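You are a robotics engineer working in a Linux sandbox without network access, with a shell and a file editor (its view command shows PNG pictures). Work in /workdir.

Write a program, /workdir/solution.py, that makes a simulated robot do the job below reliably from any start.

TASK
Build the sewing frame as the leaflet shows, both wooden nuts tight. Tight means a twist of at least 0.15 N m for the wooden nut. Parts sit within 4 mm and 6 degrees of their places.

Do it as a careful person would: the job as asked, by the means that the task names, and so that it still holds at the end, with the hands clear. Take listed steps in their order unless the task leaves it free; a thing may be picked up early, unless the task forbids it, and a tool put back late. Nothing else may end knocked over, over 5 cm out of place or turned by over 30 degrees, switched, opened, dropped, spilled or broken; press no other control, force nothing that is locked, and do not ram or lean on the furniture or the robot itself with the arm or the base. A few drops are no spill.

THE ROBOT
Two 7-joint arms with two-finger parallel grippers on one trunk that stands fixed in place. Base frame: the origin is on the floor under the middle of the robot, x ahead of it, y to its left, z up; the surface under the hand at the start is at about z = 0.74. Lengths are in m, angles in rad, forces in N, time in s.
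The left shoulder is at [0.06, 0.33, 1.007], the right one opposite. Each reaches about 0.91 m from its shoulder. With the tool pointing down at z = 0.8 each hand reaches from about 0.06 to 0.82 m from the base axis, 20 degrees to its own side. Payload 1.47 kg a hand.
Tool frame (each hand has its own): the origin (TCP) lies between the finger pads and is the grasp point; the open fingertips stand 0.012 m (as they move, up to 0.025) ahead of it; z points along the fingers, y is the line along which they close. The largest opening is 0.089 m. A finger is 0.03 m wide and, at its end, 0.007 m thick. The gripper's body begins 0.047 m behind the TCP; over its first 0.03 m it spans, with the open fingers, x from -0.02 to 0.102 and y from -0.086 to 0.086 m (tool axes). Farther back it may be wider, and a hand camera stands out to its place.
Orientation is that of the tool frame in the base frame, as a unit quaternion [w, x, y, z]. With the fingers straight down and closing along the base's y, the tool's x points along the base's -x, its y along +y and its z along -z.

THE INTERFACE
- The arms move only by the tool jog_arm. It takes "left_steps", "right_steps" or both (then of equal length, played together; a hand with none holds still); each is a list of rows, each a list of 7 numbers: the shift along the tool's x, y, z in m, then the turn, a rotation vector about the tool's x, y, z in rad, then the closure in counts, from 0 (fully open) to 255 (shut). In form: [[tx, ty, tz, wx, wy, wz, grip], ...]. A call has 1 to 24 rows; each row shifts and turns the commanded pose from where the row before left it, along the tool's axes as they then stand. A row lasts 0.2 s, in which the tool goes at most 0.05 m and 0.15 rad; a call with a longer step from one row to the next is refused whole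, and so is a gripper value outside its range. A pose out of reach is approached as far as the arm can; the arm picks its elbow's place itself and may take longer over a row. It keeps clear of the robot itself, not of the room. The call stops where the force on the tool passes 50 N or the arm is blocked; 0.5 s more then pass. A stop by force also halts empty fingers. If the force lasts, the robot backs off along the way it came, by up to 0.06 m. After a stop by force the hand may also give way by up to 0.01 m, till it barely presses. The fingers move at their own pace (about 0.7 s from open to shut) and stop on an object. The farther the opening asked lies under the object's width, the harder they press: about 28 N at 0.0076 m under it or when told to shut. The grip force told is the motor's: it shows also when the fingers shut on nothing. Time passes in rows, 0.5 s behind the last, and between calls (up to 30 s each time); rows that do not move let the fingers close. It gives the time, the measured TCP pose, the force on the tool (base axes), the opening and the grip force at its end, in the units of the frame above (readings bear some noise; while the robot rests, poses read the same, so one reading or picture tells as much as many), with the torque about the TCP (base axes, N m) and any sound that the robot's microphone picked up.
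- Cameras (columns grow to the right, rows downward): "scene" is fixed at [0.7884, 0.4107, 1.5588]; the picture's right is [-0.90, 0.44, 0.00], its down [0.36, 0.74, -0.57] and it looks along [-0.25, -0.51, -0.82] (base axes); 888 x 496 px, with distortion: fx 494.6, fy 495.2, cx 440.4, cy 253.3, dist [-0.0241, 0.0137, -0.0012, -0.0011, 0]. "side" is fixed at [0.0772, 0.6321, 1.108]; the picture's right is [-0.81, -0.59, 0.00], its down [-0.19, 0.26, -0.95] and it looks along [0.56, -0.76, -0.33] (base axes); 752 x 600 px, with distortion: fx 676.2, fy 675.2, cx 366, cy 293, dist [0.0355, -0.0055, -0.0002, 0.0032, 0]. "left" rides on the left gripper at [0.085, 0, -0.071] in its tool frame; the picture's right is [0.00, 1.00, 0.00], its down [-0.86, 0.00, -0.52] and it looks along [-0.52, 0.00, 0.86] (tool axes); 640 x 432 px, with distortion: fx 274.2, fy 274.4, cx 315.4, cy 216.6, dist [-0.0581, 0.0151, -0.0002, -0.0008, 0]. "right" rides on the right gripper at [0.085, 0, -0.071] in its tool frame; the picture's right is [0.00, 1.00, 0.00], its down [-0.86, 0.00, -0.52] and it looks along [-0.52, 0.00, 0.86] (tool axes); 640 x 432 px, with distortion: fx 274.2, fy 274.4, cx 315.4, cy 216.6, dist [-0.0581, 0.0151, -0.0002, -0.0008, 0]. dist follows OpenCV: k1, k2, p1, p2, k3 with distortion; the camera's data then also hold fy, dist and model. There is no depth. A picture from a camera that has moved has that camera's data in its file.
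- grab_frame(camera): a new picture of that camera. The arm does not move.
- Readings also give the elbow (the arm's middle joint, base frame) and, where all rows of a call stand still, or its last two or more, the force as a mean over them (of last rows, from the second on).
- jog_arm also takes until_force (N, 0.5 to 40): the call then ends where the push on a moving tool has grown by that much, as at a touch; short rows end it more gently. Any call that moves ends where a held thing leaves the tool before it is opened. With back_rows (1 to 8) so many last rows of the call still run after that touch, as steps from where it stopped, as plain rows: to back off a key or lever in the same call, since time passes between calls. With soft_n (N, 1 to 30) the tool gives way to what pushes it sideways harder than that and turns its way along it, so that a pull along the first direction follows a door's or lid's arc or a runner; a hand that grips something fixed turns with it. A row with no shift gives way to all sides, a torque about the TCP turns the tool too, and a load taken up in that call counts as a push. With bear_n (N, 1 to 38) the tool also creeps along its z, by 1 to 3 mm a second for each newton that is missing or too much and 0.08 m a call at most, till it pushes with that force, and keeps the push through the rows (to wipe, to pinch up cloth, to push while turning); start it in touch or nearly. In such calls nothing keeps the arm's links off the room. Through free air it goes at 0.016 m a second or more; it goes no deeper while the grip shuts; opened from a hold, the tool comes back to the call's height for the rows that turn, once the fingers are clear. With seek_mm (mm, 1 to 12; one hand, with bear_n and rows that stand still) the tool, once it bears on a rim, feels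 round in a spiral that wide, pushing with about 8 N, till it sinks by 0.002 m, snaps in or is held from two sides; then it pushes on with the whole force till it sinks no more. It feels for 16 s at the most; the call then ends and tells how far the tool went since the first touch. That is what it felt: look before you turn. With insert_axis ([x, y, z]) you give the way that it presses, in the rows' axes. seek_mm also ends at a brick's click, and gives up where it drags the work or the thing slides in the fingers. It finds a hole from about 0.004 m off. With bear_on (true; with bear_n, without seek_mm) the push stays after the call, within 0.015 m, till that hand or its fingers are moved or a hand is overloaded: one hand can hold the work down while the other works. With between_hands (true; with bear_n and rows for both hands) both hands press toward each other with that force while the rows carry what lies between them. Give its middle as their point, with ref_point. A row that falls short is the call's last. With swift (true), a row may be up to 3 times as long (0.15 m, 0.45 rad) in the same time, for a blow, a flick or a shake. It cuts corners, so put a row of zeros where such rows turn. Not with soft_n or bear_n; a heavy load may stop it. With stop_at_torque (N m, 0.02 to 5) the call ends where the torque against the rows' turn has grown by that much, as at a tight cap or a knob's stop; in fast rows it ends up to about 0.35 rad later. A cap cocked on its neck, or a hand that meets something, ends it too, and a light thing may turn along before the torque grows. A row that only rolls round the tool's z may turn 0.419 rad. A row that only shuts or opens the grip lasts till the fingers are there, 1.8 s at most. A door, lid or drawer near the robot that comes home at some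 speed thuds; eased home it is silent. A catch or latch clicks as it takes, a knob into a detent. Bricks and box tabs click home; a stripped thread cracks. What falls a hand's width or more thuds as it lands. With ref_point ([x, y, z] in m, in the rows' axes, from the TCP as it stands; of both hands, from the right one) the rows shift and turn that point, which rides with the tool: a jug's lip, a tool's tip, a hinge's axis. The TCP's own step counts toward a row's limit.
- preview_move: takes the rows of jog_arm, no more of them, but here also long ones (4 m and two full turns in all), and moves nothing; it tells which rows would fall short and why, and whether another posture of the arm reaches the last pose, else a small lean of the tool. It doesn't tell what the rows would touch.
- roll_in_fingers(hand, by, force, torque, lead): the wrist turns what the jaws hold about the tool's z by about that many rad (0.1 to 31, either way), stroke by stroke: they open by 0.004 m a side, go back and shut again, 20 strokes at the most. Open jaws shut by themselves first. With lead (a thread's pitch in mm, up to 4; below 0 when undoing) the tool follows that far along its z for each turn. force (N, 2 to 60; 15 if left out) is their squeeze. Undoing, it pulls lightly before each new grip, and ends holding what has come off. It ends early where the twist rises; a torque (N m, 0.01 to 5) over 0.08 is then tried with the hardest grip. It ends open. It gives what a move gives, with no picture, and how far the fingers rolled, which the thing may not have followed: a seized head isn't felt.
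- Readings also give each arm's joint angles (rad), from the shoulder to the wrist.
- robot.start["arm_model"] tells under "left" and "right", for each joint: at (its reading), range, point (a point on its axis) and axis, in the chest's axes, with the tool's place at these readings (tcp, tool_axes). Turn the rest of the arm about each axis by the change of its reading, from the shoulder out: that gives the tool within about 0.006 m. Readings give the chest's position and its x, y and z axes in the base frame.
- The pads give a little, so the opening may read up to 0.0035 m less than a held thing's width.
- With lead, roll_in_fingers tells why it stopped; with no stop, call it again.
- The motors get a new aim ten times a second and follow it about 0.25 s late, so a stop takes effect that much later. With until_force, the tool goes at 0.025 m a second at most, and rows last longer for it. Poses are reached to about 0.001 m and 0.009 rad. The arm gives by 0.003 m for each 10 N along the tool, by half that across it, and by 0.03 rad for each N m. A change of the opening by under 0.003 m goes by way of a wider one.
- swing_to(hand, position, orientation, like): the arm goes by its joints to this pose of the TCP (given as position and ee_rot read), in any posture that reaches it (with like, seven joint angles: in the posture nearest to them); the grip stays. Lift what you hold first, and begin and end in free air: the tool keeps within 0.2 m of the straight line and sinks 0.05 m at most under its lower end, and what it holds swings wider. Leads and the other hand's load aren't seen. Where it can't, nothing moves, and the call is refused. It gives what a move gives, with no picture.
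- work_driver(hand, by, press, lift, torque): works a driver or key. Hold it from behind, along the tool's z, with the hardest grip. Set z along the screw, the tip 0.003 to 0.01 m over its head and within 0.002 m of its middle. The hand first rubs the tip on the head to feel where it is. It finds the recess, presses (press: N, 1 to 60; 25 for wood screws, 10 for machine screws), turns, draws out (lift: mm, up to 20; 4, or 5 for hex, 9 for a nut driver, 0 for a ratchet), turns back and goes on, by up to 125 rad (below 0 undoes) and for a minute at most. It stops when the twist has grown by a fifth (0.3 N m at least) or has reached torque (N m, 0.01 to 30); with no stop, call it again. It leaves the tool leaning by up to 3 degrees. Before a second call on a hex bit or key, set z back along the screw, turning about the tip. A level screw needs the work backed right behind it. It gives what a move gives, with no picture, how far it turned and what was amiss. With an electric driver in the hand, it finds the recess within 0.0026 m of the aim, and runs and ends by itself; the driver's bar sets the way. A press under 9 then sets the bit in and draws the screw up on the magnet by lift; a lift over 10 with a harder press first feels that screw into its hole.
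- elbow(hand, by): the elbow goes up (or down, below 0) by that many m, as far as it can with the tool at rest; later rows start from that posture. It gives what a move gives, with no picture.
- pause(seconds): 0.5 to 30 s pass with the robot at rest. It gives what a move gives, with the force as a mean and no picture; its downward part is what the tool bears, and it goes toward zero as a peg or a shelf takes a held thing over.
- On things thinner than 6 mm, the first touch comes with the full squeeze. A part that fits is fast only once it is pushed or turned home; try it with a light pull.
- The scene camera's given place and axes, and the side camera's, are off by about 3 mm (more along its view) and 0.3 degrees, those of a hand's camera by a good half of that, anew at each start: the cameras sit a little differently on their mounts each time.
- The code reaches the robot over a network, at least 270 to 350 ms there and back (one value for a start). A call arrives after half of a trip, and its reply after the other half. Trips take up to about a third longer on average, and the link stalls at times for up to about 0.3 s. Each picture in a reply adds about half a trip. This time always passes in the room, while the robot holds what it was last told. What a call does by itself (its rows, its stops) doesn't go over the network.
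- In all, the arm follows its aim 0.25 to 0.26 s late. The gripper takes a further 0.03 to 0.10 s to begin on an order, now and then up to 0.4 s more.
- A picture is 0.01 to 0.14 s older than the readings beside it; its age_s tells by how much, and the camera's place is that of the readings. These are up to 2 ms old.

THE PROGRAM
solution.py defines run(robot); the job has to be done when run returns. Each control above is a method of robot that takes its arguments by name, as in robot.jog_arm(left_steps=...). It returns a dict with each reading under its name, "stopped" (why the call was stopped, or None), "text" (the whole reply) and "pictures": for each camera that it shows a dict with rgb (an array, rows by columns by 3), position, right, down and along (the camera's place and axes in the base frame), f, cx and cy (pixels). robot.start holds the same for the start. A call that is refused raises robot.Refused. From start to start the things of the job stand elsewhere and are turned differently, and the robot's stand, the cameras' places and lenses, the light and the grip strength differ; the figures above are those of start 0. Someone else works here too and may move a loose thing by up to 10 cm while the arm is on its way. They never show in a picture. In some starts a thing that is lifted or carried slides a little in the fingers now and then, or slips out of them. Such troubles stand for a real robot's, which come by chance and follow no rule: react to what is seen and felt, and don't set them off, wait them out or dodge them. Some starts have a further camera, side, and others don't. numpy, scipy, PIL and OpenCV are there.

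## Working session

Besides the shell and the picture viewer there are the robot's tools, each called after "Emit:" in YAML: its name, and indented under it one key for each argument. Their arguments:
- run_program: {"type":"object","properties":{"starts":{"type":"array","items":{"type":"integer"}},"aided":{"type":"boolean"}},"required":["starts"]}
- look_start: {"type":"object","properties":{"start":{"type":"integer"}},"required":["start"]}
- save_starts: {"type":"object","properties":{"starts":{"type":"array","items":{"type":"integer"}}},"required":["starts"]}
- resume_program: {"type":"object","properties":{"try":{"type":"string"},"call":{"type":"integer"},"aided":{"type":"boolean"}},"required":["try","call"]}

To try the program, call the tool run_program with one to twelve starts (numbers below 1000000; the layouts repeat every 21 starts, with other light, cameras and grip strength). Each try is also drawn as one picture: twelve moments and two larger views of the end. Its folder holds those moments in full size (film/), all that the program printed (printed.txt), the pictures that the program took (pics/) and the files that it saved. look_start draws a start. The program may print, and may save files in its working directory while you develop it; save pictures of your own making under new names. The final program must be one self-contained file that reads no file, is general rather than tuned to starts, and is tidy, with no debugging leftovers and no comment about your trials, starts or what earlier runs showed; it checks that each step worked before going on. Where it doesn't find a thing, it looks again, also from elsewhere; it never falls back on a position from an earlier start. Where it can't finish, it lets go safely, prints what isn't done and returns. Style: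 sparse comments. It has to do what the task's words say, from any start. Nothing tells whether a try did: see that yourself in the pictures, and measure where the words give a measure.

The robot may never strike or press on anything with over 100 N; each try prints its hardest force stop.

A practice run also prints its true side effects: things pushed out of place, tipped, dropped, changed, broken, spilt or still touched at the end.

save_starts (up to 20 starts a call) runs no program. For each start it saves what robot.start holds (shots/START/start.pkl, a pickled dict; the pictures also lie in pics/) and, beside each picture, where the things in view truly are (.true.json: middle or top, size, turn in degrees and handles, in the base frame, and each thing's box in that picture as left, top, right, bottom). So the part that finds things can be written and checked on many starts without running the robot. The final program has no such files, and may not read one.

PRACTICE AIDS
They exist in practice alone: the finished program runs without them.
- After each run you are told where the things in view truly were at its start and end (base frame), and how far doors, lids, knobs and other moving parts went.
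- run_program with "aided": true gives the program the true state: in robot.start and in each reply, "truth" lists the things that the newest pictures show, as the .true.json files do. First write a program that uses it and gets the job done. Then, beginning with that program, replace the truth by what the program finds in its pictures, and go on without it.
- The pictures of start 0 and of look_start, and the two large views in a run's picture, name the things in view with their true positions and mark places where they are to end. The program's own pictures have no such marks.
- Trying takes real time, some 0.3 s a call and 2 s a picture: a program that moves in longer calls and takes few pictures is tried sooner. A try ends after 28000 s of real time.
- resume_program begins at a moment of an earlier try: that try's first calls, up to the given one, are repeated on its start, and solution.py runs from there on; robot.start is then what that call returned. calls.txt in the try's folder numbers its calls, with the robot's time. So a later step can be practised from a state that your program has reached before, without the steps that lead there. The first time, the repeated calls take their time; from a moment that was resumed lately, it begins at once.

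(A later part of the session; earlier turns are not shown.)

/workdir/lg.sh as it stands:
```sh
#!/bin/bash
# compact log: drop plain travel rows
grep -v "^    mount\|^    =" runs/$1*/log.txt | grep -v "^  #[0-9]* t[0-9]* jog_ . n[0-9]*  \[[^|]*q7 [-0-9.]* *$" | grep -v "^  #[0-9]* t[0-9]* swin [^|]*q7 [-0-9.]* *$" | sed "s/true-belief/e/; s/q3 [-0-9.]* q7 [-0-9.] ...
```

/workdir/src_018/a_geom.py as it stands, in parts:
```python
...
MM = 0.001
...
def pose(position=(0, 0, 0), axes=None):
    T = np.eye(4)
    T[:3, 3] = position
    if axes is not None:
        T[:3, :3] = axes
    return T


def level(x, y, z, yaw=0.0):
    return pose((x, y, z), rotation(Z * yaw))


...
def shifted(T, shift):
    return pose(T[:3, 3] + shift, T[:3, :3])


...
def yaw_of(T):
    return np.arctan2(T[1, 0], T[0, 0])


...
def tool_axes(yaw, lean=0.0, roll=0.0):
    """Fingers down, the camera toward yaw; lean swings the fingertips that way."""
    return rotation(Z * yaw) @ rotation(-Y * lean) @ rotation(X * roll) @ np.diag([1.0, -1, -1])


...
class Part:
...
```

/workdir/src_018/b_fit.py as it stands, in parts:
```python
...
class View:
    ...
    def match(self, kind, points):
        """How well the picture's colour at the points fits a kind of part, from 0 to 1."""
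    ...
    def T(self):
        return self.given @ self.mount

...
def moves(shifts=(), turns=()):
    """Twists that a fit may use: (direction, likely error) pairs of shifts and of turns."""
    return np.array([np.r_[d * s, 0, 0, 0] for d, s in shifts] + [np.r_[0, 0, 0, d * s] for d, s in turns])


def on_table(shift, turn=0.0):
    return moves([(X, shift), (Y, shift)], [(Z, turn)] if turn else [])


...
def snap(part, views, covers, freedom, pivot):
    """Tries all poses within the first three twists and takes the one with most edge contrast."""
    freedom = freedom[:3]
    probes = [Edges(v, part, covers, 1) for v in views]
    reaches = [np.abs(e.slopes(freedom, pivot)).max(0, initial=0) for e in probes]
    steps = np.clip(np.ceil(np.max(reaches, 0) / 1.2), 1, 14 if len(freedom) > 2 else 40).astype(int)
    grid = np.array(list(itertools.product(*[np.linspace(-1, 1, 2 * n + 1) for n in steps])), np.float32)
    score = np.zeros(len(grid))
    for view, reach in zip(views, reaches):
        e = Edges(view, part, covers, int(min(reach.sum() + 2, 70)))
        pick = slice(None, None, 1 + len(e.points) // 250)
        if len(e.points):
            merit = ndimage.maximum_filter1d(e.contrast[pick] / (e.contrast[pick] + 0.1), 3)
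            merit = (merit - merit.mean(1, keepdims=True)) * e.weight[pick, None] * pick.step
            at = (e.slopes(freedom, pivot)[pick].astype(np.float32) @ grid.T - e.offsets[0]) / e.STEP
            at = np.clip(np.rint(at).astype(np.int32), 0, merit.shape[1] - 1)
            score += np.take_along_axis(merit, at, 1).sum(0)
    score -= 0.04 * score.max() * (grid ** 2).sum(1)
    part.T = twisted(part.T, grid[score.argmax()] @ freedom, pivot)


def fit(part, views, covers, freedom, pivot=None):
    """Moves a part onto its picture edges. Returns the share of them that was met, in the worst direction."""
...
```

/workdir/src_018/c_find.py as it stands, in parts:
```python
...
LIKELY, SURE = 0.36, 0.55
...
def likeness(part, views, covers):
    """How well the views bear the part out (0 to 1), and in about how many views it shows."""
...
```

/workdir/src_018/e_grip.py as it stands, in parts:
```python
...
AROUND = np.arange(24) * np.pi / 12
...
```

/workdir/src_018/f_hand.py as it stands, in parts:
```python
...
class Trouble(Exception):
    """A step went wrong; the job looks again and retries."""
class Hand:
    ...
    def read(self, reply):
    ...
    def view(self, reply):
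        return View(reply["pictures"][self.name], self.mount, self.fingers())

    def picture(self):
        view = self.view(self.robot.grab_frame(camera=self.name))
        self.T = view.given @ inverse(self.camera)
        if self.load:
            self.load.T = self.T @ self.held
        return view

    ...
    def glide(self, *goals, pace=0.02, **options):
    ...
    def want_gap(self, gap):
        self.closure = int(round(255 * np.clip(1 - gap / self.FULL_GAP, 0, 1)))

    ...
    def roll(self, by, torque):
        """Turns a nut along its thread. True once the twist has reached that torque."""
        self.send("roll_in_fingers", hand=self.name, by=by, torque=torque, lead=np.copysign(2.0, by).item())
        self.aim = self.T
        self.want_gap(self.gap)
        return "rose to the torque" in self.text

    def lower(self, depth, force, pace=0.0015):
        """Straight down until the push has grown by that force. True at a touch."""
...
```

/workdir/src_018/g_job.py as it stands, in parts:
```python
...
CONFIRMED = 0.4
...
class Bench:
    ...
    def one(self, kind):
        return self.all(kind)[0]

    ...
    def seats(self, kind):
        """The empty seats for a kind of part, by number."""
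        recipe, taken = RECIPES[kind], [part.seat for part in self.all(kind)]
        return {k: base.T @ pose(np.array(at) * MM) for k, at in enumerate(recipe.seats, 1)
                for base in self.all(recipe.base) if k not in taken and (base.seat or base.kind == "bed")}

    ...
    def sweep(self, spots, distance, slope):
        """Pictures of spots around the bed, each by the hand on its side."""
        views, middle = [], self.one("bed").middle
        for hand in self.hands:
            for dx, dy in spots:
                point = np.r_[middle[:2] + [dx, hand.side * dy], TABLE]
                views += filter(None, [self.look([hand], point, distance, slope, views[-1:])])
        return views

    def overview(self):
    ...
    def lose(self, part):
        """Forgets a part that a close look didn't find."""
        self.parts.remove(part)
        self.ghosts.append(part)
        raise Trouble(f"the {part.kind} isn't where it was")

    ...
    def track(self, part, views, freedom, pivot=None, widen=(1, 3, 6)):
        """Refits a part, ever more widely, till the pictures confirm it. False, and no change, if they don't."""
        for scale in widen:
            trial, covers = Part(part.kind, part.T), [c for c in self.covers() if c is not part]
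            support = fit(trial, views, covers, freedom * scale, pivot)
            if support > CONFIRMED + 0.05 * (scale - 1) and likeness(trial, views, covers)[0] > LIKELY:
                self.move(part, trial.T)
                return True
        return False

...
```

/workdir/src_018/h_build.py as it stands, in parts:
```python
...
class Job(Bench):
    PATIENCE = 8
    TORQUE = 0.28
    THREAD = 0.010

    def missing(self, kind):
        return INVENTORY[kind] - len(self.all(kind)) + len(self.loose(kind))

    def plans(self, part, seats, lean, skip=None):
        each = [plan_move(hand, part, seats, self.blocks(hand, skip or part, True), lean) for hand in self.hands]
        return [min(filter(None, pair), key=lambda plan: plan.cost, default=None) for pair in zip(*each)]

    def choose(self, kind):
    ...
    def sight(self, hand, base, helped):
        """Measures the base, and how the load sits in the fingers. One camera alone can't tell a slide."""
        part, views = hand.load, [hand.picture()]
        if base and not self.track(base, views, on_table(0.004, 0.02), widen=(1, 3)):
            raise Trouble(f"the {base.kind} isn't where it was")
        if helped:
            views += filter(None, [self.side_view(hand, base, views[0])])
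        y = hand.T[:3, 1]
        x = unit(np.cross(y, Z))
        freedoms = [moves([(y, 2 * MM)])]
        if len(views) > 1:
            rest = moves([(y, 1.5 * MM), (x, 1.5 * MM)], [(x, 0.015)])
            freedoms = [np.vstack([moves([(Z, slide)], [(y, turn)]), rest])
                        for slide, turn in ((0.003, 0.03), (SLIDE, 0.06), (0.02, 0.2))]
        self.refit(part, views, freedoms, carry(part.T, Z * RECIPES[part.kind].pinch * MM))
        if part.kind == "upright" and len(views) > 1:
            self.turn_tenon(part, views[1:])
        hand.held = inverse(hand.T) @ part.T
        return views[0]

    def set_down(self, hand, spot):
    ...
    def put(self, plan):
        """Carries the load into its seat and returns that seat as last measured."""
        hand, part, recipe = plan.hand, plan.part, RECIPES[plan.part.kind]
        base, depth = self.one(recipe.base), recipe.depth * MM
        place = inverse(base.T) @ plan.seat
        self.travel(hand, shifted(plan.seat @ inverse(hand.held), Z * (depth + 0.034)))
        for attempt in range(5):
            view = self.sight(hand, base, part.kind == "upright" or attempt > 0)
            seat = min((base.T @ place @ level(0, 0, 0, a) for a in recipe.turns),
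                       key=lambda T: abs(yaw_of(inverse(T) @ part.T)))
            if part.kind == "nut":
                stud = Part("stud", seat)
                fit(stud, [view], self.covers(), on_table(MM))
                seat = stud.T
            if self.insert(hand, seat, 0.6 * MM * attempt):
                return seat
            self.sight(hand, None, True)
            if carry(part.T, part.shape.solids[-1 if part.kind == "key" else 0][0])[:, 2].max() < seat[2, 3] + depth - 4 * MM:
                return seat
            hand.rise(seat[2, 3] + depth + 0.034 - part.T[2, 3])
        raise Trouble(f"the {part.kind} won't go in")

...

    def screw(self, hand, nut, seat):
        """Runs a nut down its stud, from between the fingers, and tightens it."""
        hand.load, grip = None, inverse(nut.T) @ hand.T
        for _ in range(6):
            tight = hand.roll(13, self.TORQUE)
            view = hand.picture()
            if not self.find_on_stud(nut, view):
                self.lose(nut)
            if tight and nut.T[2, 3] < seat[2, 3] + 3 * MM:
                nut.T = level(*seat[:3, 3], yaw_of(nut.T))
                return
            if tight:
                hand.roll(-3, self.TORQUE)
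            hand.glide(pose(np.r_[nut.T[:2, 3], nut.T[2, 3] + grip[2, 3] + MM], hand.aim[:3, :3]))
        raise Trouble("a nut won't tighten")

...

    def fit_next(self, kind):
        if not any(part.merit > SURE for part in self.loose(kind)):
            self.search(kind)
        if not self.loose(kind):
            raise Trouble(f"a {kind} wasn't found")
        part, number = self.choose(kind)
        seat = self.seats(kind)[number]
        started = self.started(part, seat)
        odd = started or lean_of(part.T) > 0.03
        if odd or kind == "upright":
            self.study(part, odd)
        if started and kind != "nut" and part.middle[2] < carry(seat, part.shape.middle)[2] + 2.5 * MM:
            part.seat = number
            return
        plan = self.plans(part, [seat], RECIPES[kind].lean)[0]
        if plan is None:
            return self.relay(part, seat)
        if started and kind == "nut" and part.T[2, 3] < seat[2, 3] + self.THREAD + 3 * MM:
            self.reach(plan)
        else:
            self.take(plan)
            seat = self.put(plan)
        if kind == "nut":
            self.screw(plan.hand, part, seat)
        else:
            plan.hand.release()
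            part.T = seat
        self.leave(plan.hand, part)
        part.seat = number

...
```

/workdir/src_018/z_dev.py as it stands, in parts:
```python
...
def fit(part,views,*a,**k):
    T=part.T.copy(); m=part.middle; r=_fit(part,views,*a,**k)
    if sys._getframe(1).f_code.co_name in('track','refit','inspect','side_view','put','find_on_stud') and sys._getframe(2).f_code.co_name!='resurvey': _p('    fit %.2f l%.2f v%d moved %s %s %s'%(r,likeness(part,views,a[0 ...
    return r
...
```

```bash
cd /workdir; ./lg.sh 018_start5 150 | grep -B48 "TROUBLE screw" | sed -n 4,36p | sed "s/{'by': 13, 'torque': 0.28, 'lead': 2.0}//"; python - <<'E'
import re,glob,numpy as np,collections
D=collections.defaultdict(list)
for f in glob.glob('/workdir/runs/018_*/log.txt'):
    for l in open(f):
        m=re.match(r'    fit (\S+) l(\S+) v(\d) moved .*\] (bed|crossbar) true-belief \[(\S+) (\S+) (\S+)\]',l)
        if m: D[m[4]].append([float(m[1]),float(m[2]),np.hypot(float(m[5]),float(m[6]))])
for k,v in D.items():
    v=np.array(v); print(k,len(v),np.percentile(v,[0,5,25,50,95,100],axis=0).round(2).T.tolist()); print(v[np.argsort(v[:,0])[:8]].round(2).tolist())
E
```

```text
    fit 0.92 l0.89 v1 moved [-0.3 0.7 -0.4] [0. 0. 0.] crossbar e [0.6 -1.1 0.4] yaw -0.5 tilt 0/0.0
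    fit 0.82 l0.57 v2 moved [-0.0 0.0 0.0] [ 0.1 -0.2 -0. ] nut e [-0.8 1.3 -0.4] yaw 0.9 tilt 1/0.3
    fit 0.81 l0.57 v2 moved [-0.0 0.0 0.1] [ 0.1 -0.2 -0. ] nut e [-0.8 1.3 -0.4] yaw 0.9 tilt 1/0.3
    fit 0.81 l0.57 v2 moved [-0.0 0.0 0.0] [ 0.1 -0.2 -0. ] nut e [-0.8 1.3 -0.4] yaw 0.9 tilt 1/0.3
    fit 1.00 l0.00 v1 moved [-1.0 -1.0 0.0] [0. 0. 0.] 
  #256 t539 r n7  5} [627.4 -204.7 954.9] F[0.2, 0.0, 0.0] w39.8  
  #258 t542 r n13  5} [629.9 -206.8 951.1] F[0.1, 0.4, 0.6] w39.8   7 : touch
  #259 t545 r n8 {'bear_n': 8, 'soft_n': 1, 'insert_axis': [0.029939738765038665, 0.010190664730510229, 0.9994997560755237]} [630.0 -206.5 950.8] F[-1
  #261 t548 r n11  5} [629.7 -207.0 950.7] F[-1.0, -1.0, 0.6] w39.8   5 : touch
  #262 t550 r n8 {'bear_n': 8, 'soft_n': 1, 'insert_axis': [0.028409113624460774, -0.0005796962391706739, 0.9995962115851292]} [630.6 -206.6 950.5] F[
  #265 t554 r n11  5} [628.2 -207.8 950.4] F[0.1, 0.2, 0.8] w39.8   6 : touch
  #266 t557 r n8 {'bear_n': 8, 'soft_n': 1, 'insert_axis': [0.031226325899540865, -0.0003557986179822236, 0.9995122760517547]} [626.5 -208.3 942.6] F[
< insert nut e [-1.6 0.1 0.7] yaw 3.5 tilt 2/0.2 True
< put nut e [-1.6 0.1 0.7] yaw 3.5 tilt 2/0.2 
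> screw nut[627.6 -209.1 922.3] 
  #267 t600 roll r n0  [627.4 -205.7 941.0] F[-0.2, -0.3, 0.3] w59.2  fingers rolled: 13.003 | strokes: 5
  #268 pic61 right
    fit 0.36 l0.33 v1 moved [0.2 -0.1 2.0] [-0.  -0.  -1.1] nut e [3.2 3.2 -4.3] yaw -9.4 tilt 0/0.2
    fit 0.25 l0.39 v1 moved [0.5 0.5 2.1] [-0.  -0.  -0.6] nut e [2.8 2.6 -4.4] yaw 20.1 tilt 0/0.2
    fit 0.44 l0.41 v1 moved [-0.2 0.6 1.7] [-0.  -0.  -0.9] nut e [3.6 2.4 -3.9] yaw 5.4 tilt 0/0.2
  #270 t654 roll r n0  [628.4 -207.2 943.8] F[-0.7, 0.2, 0.3] w57.2  fingers rolled: 13.003 | strokes: 5
  #271 pic62 right
    fit 0.40 l0.39 v1 moved [0.1 0.3 -3.4] [-0. -0. -1.] nut e [3.5 2.1 -4.5] yaw -12.6 tilt 0/0.2
    fit 0.37 l0.48 v1 moved [0.3 1.1 -3.4] [0.  0.  0.7] nut e [3.2 1.4 -4.5] yaw 15.7 tilt 0/0.2
    fit 0.31 l0.41 v1 moved [-0.1 1.1 -3.8] [0.  0.  3.3] nut e [3.7 1.3 -4.1] yaw -1.9 tilt 0/0.2
  #273 t717 roll r n0  [630.7 -205.9 948.4] F[0.5, -0.4, -0.4] w0.0  fingers rolled: 12.147 | strokes: 5 | stop
  #274 pic63 right
    fit 0.36 l0.34 v1 moved [1.1 0.9 -5.8] [0. 0. 1.] nut e [2.2 1.5 -1.6] yaw -16.3 tilt 0/0.2
    fit 0.70 l0.64 v1 moved [1.3 2.1 -6.3] [ 0.   0.  12.1] nut e [2.0 0.2 -1.2] yaw 2.6 tilt 0/0.2
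    fit 0.66 l0.66 v1 moved [1.1 2.2 -6.6] [-0.  -0.  -0.3] nut e [2.1 0.1 -0.9] yaw -0.0 tilt 0/0.2
  #276 t721 roll r n0  [628.7 -206.0 948.6] F[-0.3, 1.2, 2.6] w0.0  fingers rolled: 0.0 | strokes: 0 | stopped:
  #277 pic64 right
    fit 0.66 l0.65 v1 moved [-1.6 0.2 0.2] [-0.  -0.  -0.4] nut e [1.7 -1.0 -1.1] yaw 0.4 tilt 1/0.2
bed 38 [[0.3, 0.4, 0.94, 0.97, 0.99, 0.99], [0.64, 0.69, 0.93, 0.96, 0.99, 0.99], [0.1, 0.47, 0.63, 0.74, 1.81, 1.92]]
[[0.3, 0.7, 0.98], [0.39, 0.94, 0.6], [0.4, 0.94, 0.6], [0.52, 0.64, 1.5], [0.66, 0.67, 1.66], [0.8, 0.83, 0.76], [0.87, 0.94, 0.81], [0.87, 0.97, 0.5]]
crossbar 36 [[0.61, 0.68, 0.8, 0.88, 0.99, 0.99], [0.36, 0.48, 0.76, 0.85, 0.97, 0.98], [0.0, 0.31, 0.54, 0.81, 1.88, 2.33]]
[[0.61, 0.51, 1.4], [0.67, 0.69, 0.85], [0.69, 0.73, 1.4], [0.7, 0.64, 1.58], [0.71, 0.74, 0.32], [0.74, 0.81, 0.45], [0.75, 0.9, 0.5], [0.75, 0.71, 0.76]]
```

```bash
cd /workdir; python - <<'E'
p='src/b_fit.py'; s=open(p).read()
s=s.replace("score -= 0.04 * score.max() * (grid ** 2).sum(1)","score -= 0.04 * max(score.max(), 1) * (grid ** 2).sum(1)")
open(p,'w').write(s)
p='src/g_job.py'; s=open(p).read()
s=s.replace("support > CONFIRMED + 0.05 * (scale - 1) and","support > 0.17 + 0.09 * scale and")
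open(p,'w').write(s)
p='src/f_hand.py'; s=open(p).read()
s=s.replace('''        self.want_gap(self.gap)
''','''        self.want_gap(self.gap)
        if self.gap < 0.03:
            raise Trouble("the fingers lost the nut")
''')
open(p,'w').write(s)
p='src/h_build.py'; s=open(p).read()
s=s.replace("        return views[0]\n","        return views\n").replace("view = self.sight(","views = self.sight(").replace("fit(stud, [view], self","fit(stud, views, self")
a=s.index('    def screw('); b=s.index('    def fit_next(')
s=s[:a]+'''    def screw(self, hand, nut, number):
        """Runs a nut down its stud, from between the fingers, and tightens it."""
        hand.load, grip = None, hand.T[2, 3] - nut.T[2, 3]
        for _ in range(7):
            seat = self.seats("nut")[number]
            height = max(nut.T[2, 3] - seat[2, 3], MM)
            hand.glide(pose(seat[:3, 3] + Z * (height + grip), tool_axes(yaw_of(hand.aim))))
            if not hand.roll(self.SPIN, self.TORQUE):
                nut.T = shifted(seat, Z * (height - self.SPIN / (2 * np.pi) * self.PITCH))
            elif self.nut_height(nut, number, hand.picture()) < 2.5 * MM:
                return
            else:
                hand.roll(-4, self.TORQUE)
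        raise Trouble("a nut won't tighten")

    def nut_height(self, nut, number, view):
        """How far a nut on its stud stands above the crossbar."""
        self.track(self.one("crossbar"), [view], on_table(0.004, 0.02), widen=(1,))
        seat, covers, trials = self.seats("nut")[number], [c for c in self.parts if c is not nut], []
        across = view.T[:3, 0]
        freedom = np.vstack([moves([(Z, 0.007), (across, 0.003)], [(Z, 0.14)]), moves([(np.cross(across, Z), MM)])])
        for turn in AROUND[:3]:
            trials.append(Part("nut", seat @ level(0, 0, 0.004, turn)))
            fit(trials[-1], [view], covers, freedom)
            trials[-1].merit = likeness(trials[-1], [view], covers)[0]
        best = max(trials, key=lambda trial: trial.merit)
        if best.merit < LIKELY:
            self.lose(nut)
        nut.T = best.T
        return nut.T[2, 3] - seat[2, 3]

'''+s[b:]
s=s.replace("self.screw(plan.hand, part, seat)","self.screw(plan.hand, part, number)")
s=s.replace("    THREAD = 0.010\n","    THREAD, PITCH, SPIN = 0.010, 0.00175, 13\n")
open(p,'w').write(s)
p='src/z_dev.py'; s=open(p).read()
s=s.replace("'find_on_stud'","'nut_height'")
open(p,'w').write(s)
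E
./mk.sh
```

```text
(no output)
```

Emit:
run_program:
  starts: [0,1,3,4,6,8]
  aided: true

```text
start 0: the program ran to its end; ended at 1024 s after 325 calls; force stops 0; side effects: none; picture: runs/019_start0/film.png
truly, at the start (base frame, m): frame bed middle [0.61, -0.02, 0.755], turned -89.0 degrees; upright middle [0.752, -0.016, 0.828], turned -149.0 degrees; upright middle [0.779, 0.228, 0.828], turned 9.0 degrees; crossbar middle [0.493, -0.023, 0.748], turned -88.0 degrees; gate strip middle [0.421, 0.046, 0.751], turned 93.0 degrees; sewing key middle [0.443, -0.25, 0.777], turned -84.0 degrees; cord peg middle [0.731, -0.083, 0.763], turned -124.0 degrees; sewing key middle [0.487, -0.245, 0.777], turned -84.0 degrees; cord peg middle [0.569, -0.325, 0.763], turned -122.0 degrees; sewing key middle [0.53, -0.241, 0.777], turned -84.0 degrees; cord peg middle [0.588, -0.202, 0.77], turned 84.0 degrees; wooden nut middle [0.474, 0.167, 0.747], turned -144.0 degrees; wooden nut middle [0.46, 0.244, 0.747], turned 35.0 degrees; peg block middle [0.552, -0.238, 0.757], turned -84.0 degrees; upright block middle [0.645, 0.185, 0.755], turned -90.0 degrees; miniature book middle [0.585, 0.315, 0.749], turned -87.0 degrees
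truly, at the end (base frame, m): frame bed middle [0.61, -0.02, 0.755], turned -89.0 degrees; upright middle [0.591, -0.135, 0.836], turned 179.0 degrees; upright middle [0.587, 0.095, 0.836], turned -1.0 degrees; crossbar middle [0.589, -0.02, 0.898], turned -89.0 degrees; gate strip middle [0.566, -0.021, 0.769], turned 91.0 degrees; sewing key middle [0.601, -0.02, 0.773], turned -89.0 degrees; cord peg middle [0.589, 0.035, 0.903], turned -93.0 degrees; sewing key middle [0.6, 0.035, 0.773], turned -89.0 degrees; cord peg middle [0.59, -0.019, 0.903], turned -122.0 degrees; sewing key middle [0.601, -0.075, 0.773], turned -90.0 degrees; cord peg middle [0.591, -0.075, 0.903], turned 81.0 degrees; wooden nut middle [0.591, -0.135, 0.913], turned 178.0 degrees; wooden nut middle [0.587, 0.095, 0.913], turned 7.0 degrees; peg block middle [0.552, -0.238, 0.757], turned -84.0 degrees; brown mailer right front ear middle [0.456, 0.493, 0.741], turned to -0.0 degrees (shut 90.0, open 0.0); brown mailer right inner wall middle [0.535, 0.419, 0.741], turned to -0.0 degrees (shut 90.0, open 0.0)
truly, parts that move: brown mailer right front ear turns from 90 (shut) to 0 (open) degrees: -0 at the start, -0 to -0 on the way, -0 at the end; brown mailer right inner wall turns from 90 (shut) to 0 (open) degrees: -0 at the start, -0 to -0 on the way, -0 at the end; cover of the sketches book turns from 0 (shut) to 178 (open) degrees: -0 at the start, -0 to -0 on the way, -0 at the end; cover of the day book book turns from 0 (shut) to 178 (open) degrees: -0 at the start, -0 to -0 on the way, -0 at the end; brown mailer right lid wing turns from 90 (shut) to 0 (open) degrees: 0 at the start, 0 to 0 on the way, 0 at the end
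The sewing frame is built.
VERDICT ok worst 2.4 []

start 1: the program ran to its end; ended at 993 s after 340 calls; force stops 0; side effects: none; picture: runs/019_start1/film.png
truly, at the start (base frame, m): frame bed middle [0.64, -0.071, 0.755], turned -96.0 degrees; upright middle [0.494, 0.227, 0.828], turned 176.0 degrees; upright middle [0.646, 0.201, 0.828], turned -25.0 degrees; crossbar middle [0.504, -0.081, 0.748], turned -86.0 degrees; gate strip middle [0.448, -0.153, 0.751], turned -85.0 degrees; sewing key middle [0.475, -0.29, 0.777], turned -90.0 degrees; cord peg middle [0.667, -0.26, 0.771], turned -174.0 degrees; sewing key middle [0.519, -0.29, 0.777], turned -90.0 degrees; cord peg middle [0.655, -0.363, 0.763], turned 81.0 degrees; sewing key middle [0.563, -0.29, 0.777], turned -90.0 degrees; cord peg middle [0.512, -0.245, 0.763], turned 48.0 degrees; wooden nut middle [0.48, 0.139, 0.747], turned 175.0 degrees; wooden nut middle [0.432, -0.004, 0.747], turned 132.0 degrees; peg block middle [0.585, -0.29, 0.757], turned -90.0 degrees; upright block middle [0.645, 0.135, 0.755], turned -90.0 degrees; miniature book middle [0.585, 0.265, 0.749], turned -87.0 degrees
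truly, at the end (base frame, m): frame bed middle [0.64, -0.071, 0.755], turned -96.0 degrees; upright middle [0.607, -0.183, 0.836], turned 173.0 degrees; upright middle [0.629, 0.046, 0.836], turned -8.0 degrees; crossbar middle [0.619, -0.068, 0.898], turned -95.0 degrees; gate strip middle [0.595, -0.066, 0.769], turned -96.0 degrees; sewing key middle [0.636, -0.016, 0.773], turned -96.0 degrees; cord peg middle [0.624, -0.014, 0.903], turned -166.0 degrees; sewing key middle [0.63, -0.07, 0.773], turned -95.0 degrees; cord peg middle [0.619, -0.068, 0.903], turned 75.0 degrees; sewing key middle [0.624, -0.124, 0.773], turned -95.0 degrees; cord peg middle [0.613, -0.124, 0.903], turned 42.0 degrees; wooden nut middle [0.629, 0.046, 0.913], turned 141.0 degrees; wooden nut middle [0.607, -0.183, 0.913], turned -144.0 degrees; brown mailer right front ear middle [0.456, 0.443, 0.741], turned to -0.0 degrees (shut 90.0, open 0.0); brown mailer right inner wall middle [0.535, 0.369, 0.741], turned to -0.0 degrees (shut 90.0, open 0.0); brown mailer right wall top middle [0.535, 0.4, 0.741], turned to -0.0 degrees (shut 90.0, open 0.0)
truly, parts that move: brown mailer right front ear turns from 90 (shut) to 0 (open) degrees: -0 at the start, -0 to -0 on the way, -0 at the end; brown mailer right inner wall turns from 90 (shut) to 0 (open) degrees: -0 at the start, -0 to -0 on the way, -0 at the end; brown mailer right wall top turns from 90 (shut) to 0 (open) degrees: -0 at the start, -0 to -0 on the way, -0 at the end; brown mailer right lid wing turns from 90 (shut) to 0 (open) degrees: 0 at the start, 0 to 0 on the way, 0 at the end
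The sewing frame is built.
VERDICT ok worst 1.3 []

start 3: the program ran to its end; ended at 789 s after 342 calls; force stops 0; side effects: none; picture: runs/019_start3/film.png
truly, at the start (base frame, m): frame bed middle [0.715, -0.13, 0.755], turned -90.0 degrees; upright middle [0.829, -0.077, 0.828], turned 46.0 degrees; upright middle [0.588, 0.101, 0.828], turned 162.0 degrees; crossbar middle [0.614, -0.11, 0.748], turned -92.0 degrees; gate strip middle [0.53, -0.136, 0.751], turned -90.0 degrees; sewing key middle [0.575, -0.34, 0.777], turned -90.0 degrees; cord peg middle [0.554, -0.255, 0.763], turned -72.0 degrees; sewing key middle [0.619, -0.34, 0.777], turned -90.0 degrees; cord peg middle [0.544, -0.419, 0.763], turned -2.0 degrees; sewing key middle [0.663, -0.34, 0.777], turned -90.0 degrees; cord peg middle [0.582, -0.395, 0.763], turned -179.0 degrees; wooden nut middle [0.552, 0.031, 0.747], turned 124.0 degrees; wooden nut middle [0.559, 0.199, 0.747], turned 125.0 degrees; peg block middle [0.685, -0.34, 0.757], turned -90.0 degrees; cover of the sketches book middle [0.408, -0.715, 0.771], turned to -0.0 degrees (shut 0.0, open 178.0); notebook middle [0.406, -0.715, 0.764], turned 0.0 degrees
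truly, at the end (base frame, m): frame bed middle [0.715, -0.13, 0.755], turned -90.0 degrees; upright middle [0.693, -0.015, 0.836], turned 90.0 degrees; upright middle [0.693, -0.245, 0.836], turned 180.0 degrees; crossbar middle [0.614, -0.11, 0.748], turned -92.0 degrees; gate strip middle [0.67, -0.13, 0.769], turned -90.0 degrees; sewing key middle [0.705, -0.13, 0.773], turned -90.0 degrees; cord peg middle [0.554, -0.255, 0.763], turned -72.0 degrees; sewing key middle [0.705, -0.185, 0.773], turned -90.0 degrees; cord peg middle [0.544, -0.419, 0.763], turned -2.0 degrees; sewing key middle [0.706, -0.075, 0.773], turned -90.0 degrees; cord peg middle [0.582, -0.395, 0.763], turned -179.0 degrees; wooden nut middle [0.552, 0.031, 0.747], turned 124.0 degrees; wooden nut middle [0.559, 0.199, 0.747], turned 125.0 degrees; brown mailer right front ear middle [0.556, 0.393, 0.741], turned to -0.0 degrees (shut 90.0, open 0.0)
truly, parts that move: cover of the sketches book turns from 0 (shut) to 178 (open) degrees: -0 at the start, -0 to -0 on the way, -0 at the end; brown mailer right inner wall turns from 90 (shut) to 0 (open) degrees: -0 at the start, -0 to -0 on the way, -0 at the end; brown mailer right front ear turns from 90 (shut) to 0 (open) degrees: -0 at the start, -0 to -0 on the way, -0 at the end; cover of the day book book turns from 0 (shut) to 178 (open) degrees: -0 at the start, -0 to -0 on the way, -0 at the end
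Trouble: something is in the way of the crossbar.
Trouble: something is in the way of the crossbar.
Trouble: something is in the way of the crossbar.
Trouble: something is in the way of the crossbar.
Trouble: something is in the way of the crossbar.
Trouble: something is in the way of the crossbar.
Trouble: something is in the way of the crossbar.
Trouble: something is in the way of the crossbar.
Trouble: something is in the way of the crossbar.
Not fitted: 1 x crossbar, 2 x nut, 3 x peg
VERDICT BAD worst 351.7 [('crossbar', 171, 0), ('nut', 223, 0), ('nut', 352, 0), ('peg', 267, 0), ('peg', 234, 0), ('peg', 209, 0)]

start 4: the program ran to its end; ended at 1156 s after 416 calls; force stops 0; side effects: none; picture: runs/019_start4/film.png
truly, at the start (base frame, m): frame bed middle [0.616, -0.047, 0.755], turned -91.0 degrees; upright middle [0.759, -0.098, 0.828], turned -94.0 degrees; upright middle [0.758, 0.191, 0.828], turned -66.0 degrees; crossbar middle [0.497, -0.063, 0.748], turned -94.0 degrees; gate strip middle [0.448, 0.028, 0.751], turned 89.0 degrees; sewing key middle [0.427, -0.26, 0.777], turned -91.0 degrees; cord peg middle [0.417, -0.209, 0.763], turned -8.0 degrees; sewing key middle [0.471, -0.261, 0.777], turned -91.0 degrees; cord peg middle [0.764, -0.312, 0.763], turned -156.0 degrees; sewing key middle [0.515, -0.262, 0.777], turned -91.0 degrees; cord peg middle [0.72, -0.326, 0.763], turned 57.0 degrees; wooden nut middle [0.454, 0.237, 0.747], turned -47.0 degrees; wooden nut middle [0.734, 0.069, 0.747], turned -15.0 degrees; upright block middle [0.645, 0.185, 0.755], turned -90.0 degrees; miniature book middle [0.585, 0.315, 0.749], turned -87.0 degrees; peg block middle [0.537, -0.263, 0.757], turned -91.0 degrees
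truly, at the end (base frame, m): frame bed middle [0.615, -0.047, 0.755], turned -90.0 degrees; upright middle [0.593, -0.162, 0.836], turned -93.0 degrees; upright middle [0.594, 0.068, 0.836], turned -92.0 degrees; crossbar middle [0.594, -0.046, 0.898], turned -90.0 degrees; gate strip middle [0.57, -0.047, 0.769], turned 90.0 degrees; sewing key middle [0.606, 0.008, 0.773], turned -90.0 degrees; cord peg middle [0.594, -0.102, 0.903], turned -9.0 degrees; sewing key middle [0.605, -0.102, 0.773], turned -90.0 degrees; cord peg middle [0.594, 0.008, 0.903], turned -37.0 degrees; sewing key middle [0.606, -0.047, 0.773], turned -91.0 degrees; cord peg middle [0.594, -0.046, 0.903], turned 57.0 degrees; wooden nut middle [0.594, 0.068, 0.913], turned -86.0 degrees; wooden nut middle [0.593, -0.162, 0.913], turned -77.0 degrees; peg block middle [0.536, -0.263, 0.757], turned -91.0 degrees; brown mailer right front ear middle [0.456, 0.493, 0.741], turned to -0.0 degrees (shut 90.0, open 0.0); brown mailer right inner wall middle [0.535, 0.419, 0.741], turned to -0.0 degrees (shut 90.0, open 0.0)
truly, parts that move: brown mailer right front ear turns from 90 (shut) to 0 (open) degrees: -0 at the start, -0 to -0 on the way, -0 at the end; brown mailer right inner wall turns from 90 (shut) to 0 (open) degrees: -0 at the start, -0 to -0 on the way, -0 at the end; cover of the sketches book turns from 0 (shut) to 178 (open) degrees: -0 at the start, -0 to -0 on the way, -0 at the end; cover of the day book book turns from 0 (shut) to 178 (open) degrees: -0 at the start, -0 to -0 on the way, -0 at the end; brown mailer right lid wing turns from 90 (shut) to 0 (open) degrees: 0 at the start, 0 to 0 on the way, 0 at the end
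Trouble: the strip slipped out.
Trouble: the strip isn't where it was.
Trouble: the nut slipped out.
The sewing frame is built.
VERDICT ok worst 1.4 []

start 6: the program ran to its end; ended at 954 s after 310 calls; force stops 0; side effects: none; picture: runs/019_start6/film.png
truly, at the start (base frame, m): frame bed middle [0.651, -0.079, 0.755], turned -91.0 degrees; upright middle [0.51, 0.143, 0.828], turned 129.0 degrees; upright middle [0.809, 0.158, 0.828], turned -147.0 degrees; crossbar middle [0.533, -0.082, 0.748], turned -91.0 degrees; gate strip middle [0.49, -0.08, 0.751], turned -90.0 degrees; sewing key middle [0.527, -0.28, 0.777], turned -92.0 degrees; cord peg middle [0.479, -0.21, 0.763], turned 25.0 degrees; sewing key middle [0.571, -0.281, 0.777], turned -92.0 degrees; cord peg middle [0.591, -0.342, 0.763], turned -18.0 degrees; sewing key middle [0.615, -0.282, 0.777], turned -92.0 degrees; cord peg middle [0.869, -0.311, 0.763], turned 31.0 degrees; wooden nut middle [0.583, 0.194, 0.747], turned -4.0 degrees; wooden nut middle [0.528, 0.262, 0.747], turned 55.0 degrees; peg block middle [0.637, -0.283, 0.757], turned -92.0 degrees; miniature book middle [0.635, 0.265, 0.749], turned -87.0 degrees
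truly, at the end (base frame, m): frame bed middle [0.651, -0.079, 0.755], turned -91.0 degrees; upright middle [0.627, -0.194, 0.836], turned 87.0 degrees; upright middle [0.632, 0.036, 0.836], turned 177.0 degrees; crossbar middle [0.63, -0.079, 0.898], turned -91.0 degrees; gate strip middle [0.606, -0.078, 0.769], turned -91.0 degrees; sewing key middle [0.642, -0.024, 0.773], turned -91.0 degrees; cord peg middle [0.629, -0.134, 0.903], turned 8.0 degrees; sewing key middle [0.641, -0.079, 0.773], turned -91.0 degrees; cord peg middle [0.631, -0.025, 0.903], turned -19.0 degrees; sewing key middle [0.64, -0.134, 0.773], turned -91.0 degrees; cord peg middle [0.63, -0.08, 0.903], turned 75.0 degrees; wooden nut middle [0.628, -0.194, 0.913], turned -31.0 degrees; wooden nut middle [0.632, 0.036, 0.913], turned 7.0 degrees; brown mailer right front ear middle [0.506, 0.442, 0.741], turned to -0.0 degrees (shut 90.0, open 0.0); endpaper sheet middle [0.06, -0.665, 1.06]
truly, parts that move: brown mailer right front ear turns from 90 (shut) to 0 (open) degrees: -0 at the start, -0 to -0 on the way, -0 at the end; brown mailer right inner wall turns from 90 (shut) to 0 (open) degrees: -0 at the start, -0 to -0 on the way, -0 at the end; cover of the sketches book turns from 0 (shut) to 178 (open) degrees: -0 at the start, -0 to -0 on the way, -0 at the end; cover of the day book book turns from 0 (shut) to 178 (open) degrees: -0 at the start, -0 to -0 on the way, -0 at the end; brown mailer right wall top turns from 90 (shut) to 0 (open) degrees: -0 at the start, -0 to -0 on the way, -0 at the end
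Trouble: the peg isn't seated.
The sewing frame is built.
VERDICT ok worst 1.7 []

start 8: the program ran to its end; ended at 848 s after 275 calls; force stops 0; side effects: none; picture: runs/019_start8/film.png
truly, at the start (base frame, m): frame bed middle [0.612, -0.14, 0.755], turned -93.0 degrees; upright middle [0.732, 0.007, 0.828], turned 105.0 degrees; upright middle [0.698, 0.213, 0.828], turned 41.0 degrees; crossbar middle [0.502, -0.113, 0.748], turned -93.0 degrees; gate strip middle [0.433, -0.079, 0.751], turned -81.0 degrees; sewing key middle [0.45, -0.364, 0.777], turned -85.0 degrees; cord peg middle [0.472, -0.284, 0.763], turned 37.0 degrees; sewing key middle [0.494, -0.361, 0.777], turned -85.0 degrees; cord peg middle [0.412, -0.197, 0.763], turned 46.0 degrees; sewing key middle [0.538, -0.357, 0.777], turned -85.0 degrees; cord peg middle [0.803, -0.337, 0.763], turned 61.0 degrees; wooden nut middle [0.509, 0.087, 0.747], turned 146.0 degrees; wooden nut middle [0.437, 0.09, 0.747], turned -43.0 degrees; peg block middle [0.56, -0.355, 0.757], turned -85.0 degrees; upright block middle [0.645, 0.085, 0.755], turned -90.0 degrees; miniature book middle [0.585, 0.215, 0.749], turned -87.0 degrees
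truly, at the end (base frame, m): frame bed middle [0.612, -0.14, 0.755], turned -93.0 degrees; upright middle [0.585, -0.254, 0.836], turned 85.0 degrees; upright middle [0.596, -0.024, 0.836], turned 85.0 degrees; crossbar middle [0.591, -0.14, 0.898], turned -92.0 degrees; gate strip middle [0.568, -0.138, 0.769], turned -93.0 degrees; sewing key middle [0.605, -0.085, 0.773], turned -93.0 degrees; cord peg middle [0.589, -0.195, 0.903], turned 35.0 degrees; sewing key middle [0.603, -0.139, 0.773], turned -93.0 degrees; cord peg middle [0.594, -0.084, 0.903], turned 29.0 degrees; sewing key middle [0.6, -0.195, 0.773], turned -92.0 degrees; cord peg middle [0.591, -0.139, 0.903], turned 119.0 degrees; wooden nut middle [0.596, -0.024, 0.913], turned 131.0 degrees; wooden nut middle [0.585, -0.254, 0.913], turned -96.0 degrees; brown mailer right front ear middle [0.456, 0.393, 0.741], turned to -0.0 degrees (shut 90.0, open 0.0); brown mailer right inner wall middle [0.535, 0.319, 0.741], turned to -0.0 degrees (shut 90.0, open 0.0); brown mailer right wall top middle [0.535, 0.35, 0.741], turned to -0.0 degrees (shut 90.0, open 0.0)
truly, parts that move: brown mailer right front ear turns from 90 (shut) to 0 (open) degrees: -0 at the start, -0 to -0 on the way, -0 at the end; brown mailer right inner wall turns from 90 (shut) to 0 (open) degrees: -0 at the start, -0 to -0 on the way, -0 at the end; brown mailer right wall top turns from 90 (shut) to 0 (open) degrees: -0 at the start, -0 to -0 on the way, -0 at the end; cover of the sketches book turns from 0 (shut) to 178 (open) degrees: -0 at the start, -0 to -0 on the way, -0 at the end; cover of the day book book turns from 0 (shut) to 178 (open) degrees: -0 at the start, -0 to -0 on the way, -0 at the end; brown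 mailer right lid wing turns from 90 (shut) to 0 (open) degrees: 0 at the start, 0 to 0 on the way, 0 at the end; brown mailer right back ear turns from 90 (shut) to 0 (open) degrees: 0 at the start, 0 to 0 on the way, 0 at the end
The sewing frame is built.
VERDICT ok worst 1.8 []
```

```bash
cd /workdir && ls && wc -l src/*.py && cat mk.sh lg.sh && ls runs | tail -20
```

```text
dev.py
exp.py
exp1.py
exp2.py
exp3.py
exp4.py
geo.py
lg.sh
lib0.py
mk.sh
pics
rs.py
runs
shots
solution.py
src
src_018
start0
t1.py
t10.py
t11.py
t12.py
t13.py
t14.py
t2.py
t3.py
t4.py
t5.py
t6.py
t7.py
t8.py
t9.py
tr.py
v
x_ins.py
  203 src/a_geom.py
  231 src/b_fit.py
  128 src/c_find.py
  185 src/d_arm.py
   92 src/e_grip.py
  144 src/f_hand.py
  272 src/g_job.py
  300 src/h_build.py
   97 src/z_dev.py
 1652 total
#!/bin/bash
# mk.sh: development build; mk.sh final: the clean file
cd /workdir
if [ "$1" = final ]; then cat src/[a-y]_*.py > solution.py; else cat src/[a-z]_*.py > solution.py; fi
python -c "import ast;ast.parse(open('solution.py').read())"
#!/bin/bash
# compact log: drop plain travel rows
grep -v "^    mount\|^    =" runs/$1*/log.txt | grep -v "^  #[0-9]* t[0-9]* jog_ . n[0-9]*  \[[^|]*q7 [-0-9.]* *$" | grep -v "^  #[0-9]* t[0-9]* swin [^|]*q7 [-0-9.]* *$" | sed "s/true-belief/e/; s/q3 [-0-9.]* q7 [-0-9.]*//; s/the force on the tool changed by as much as was asked.*/touch/; s/{'until_force'://; s/jog_ //; s/stopped in row//; s/(left hand)//; s/(right hand)//; s/ M\[[^]]*\]//; s/stops so far: [0-9]* *|*//" | grep -v "^> let_go  $\|^< let_go  $\|^> inspect\|^> leave\|^< leave\|^> insert" | cut -c1-${2:-200}
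012_start16
013_start13
014_start14
014_start7
015_start14
015_start7
016_start14
016_start7
017_start16
017_start7
018_start16
018_start2
018_start5
018_start7
019_start0
019_start1
019_start3
019_start4
019_start6
019_start8
```

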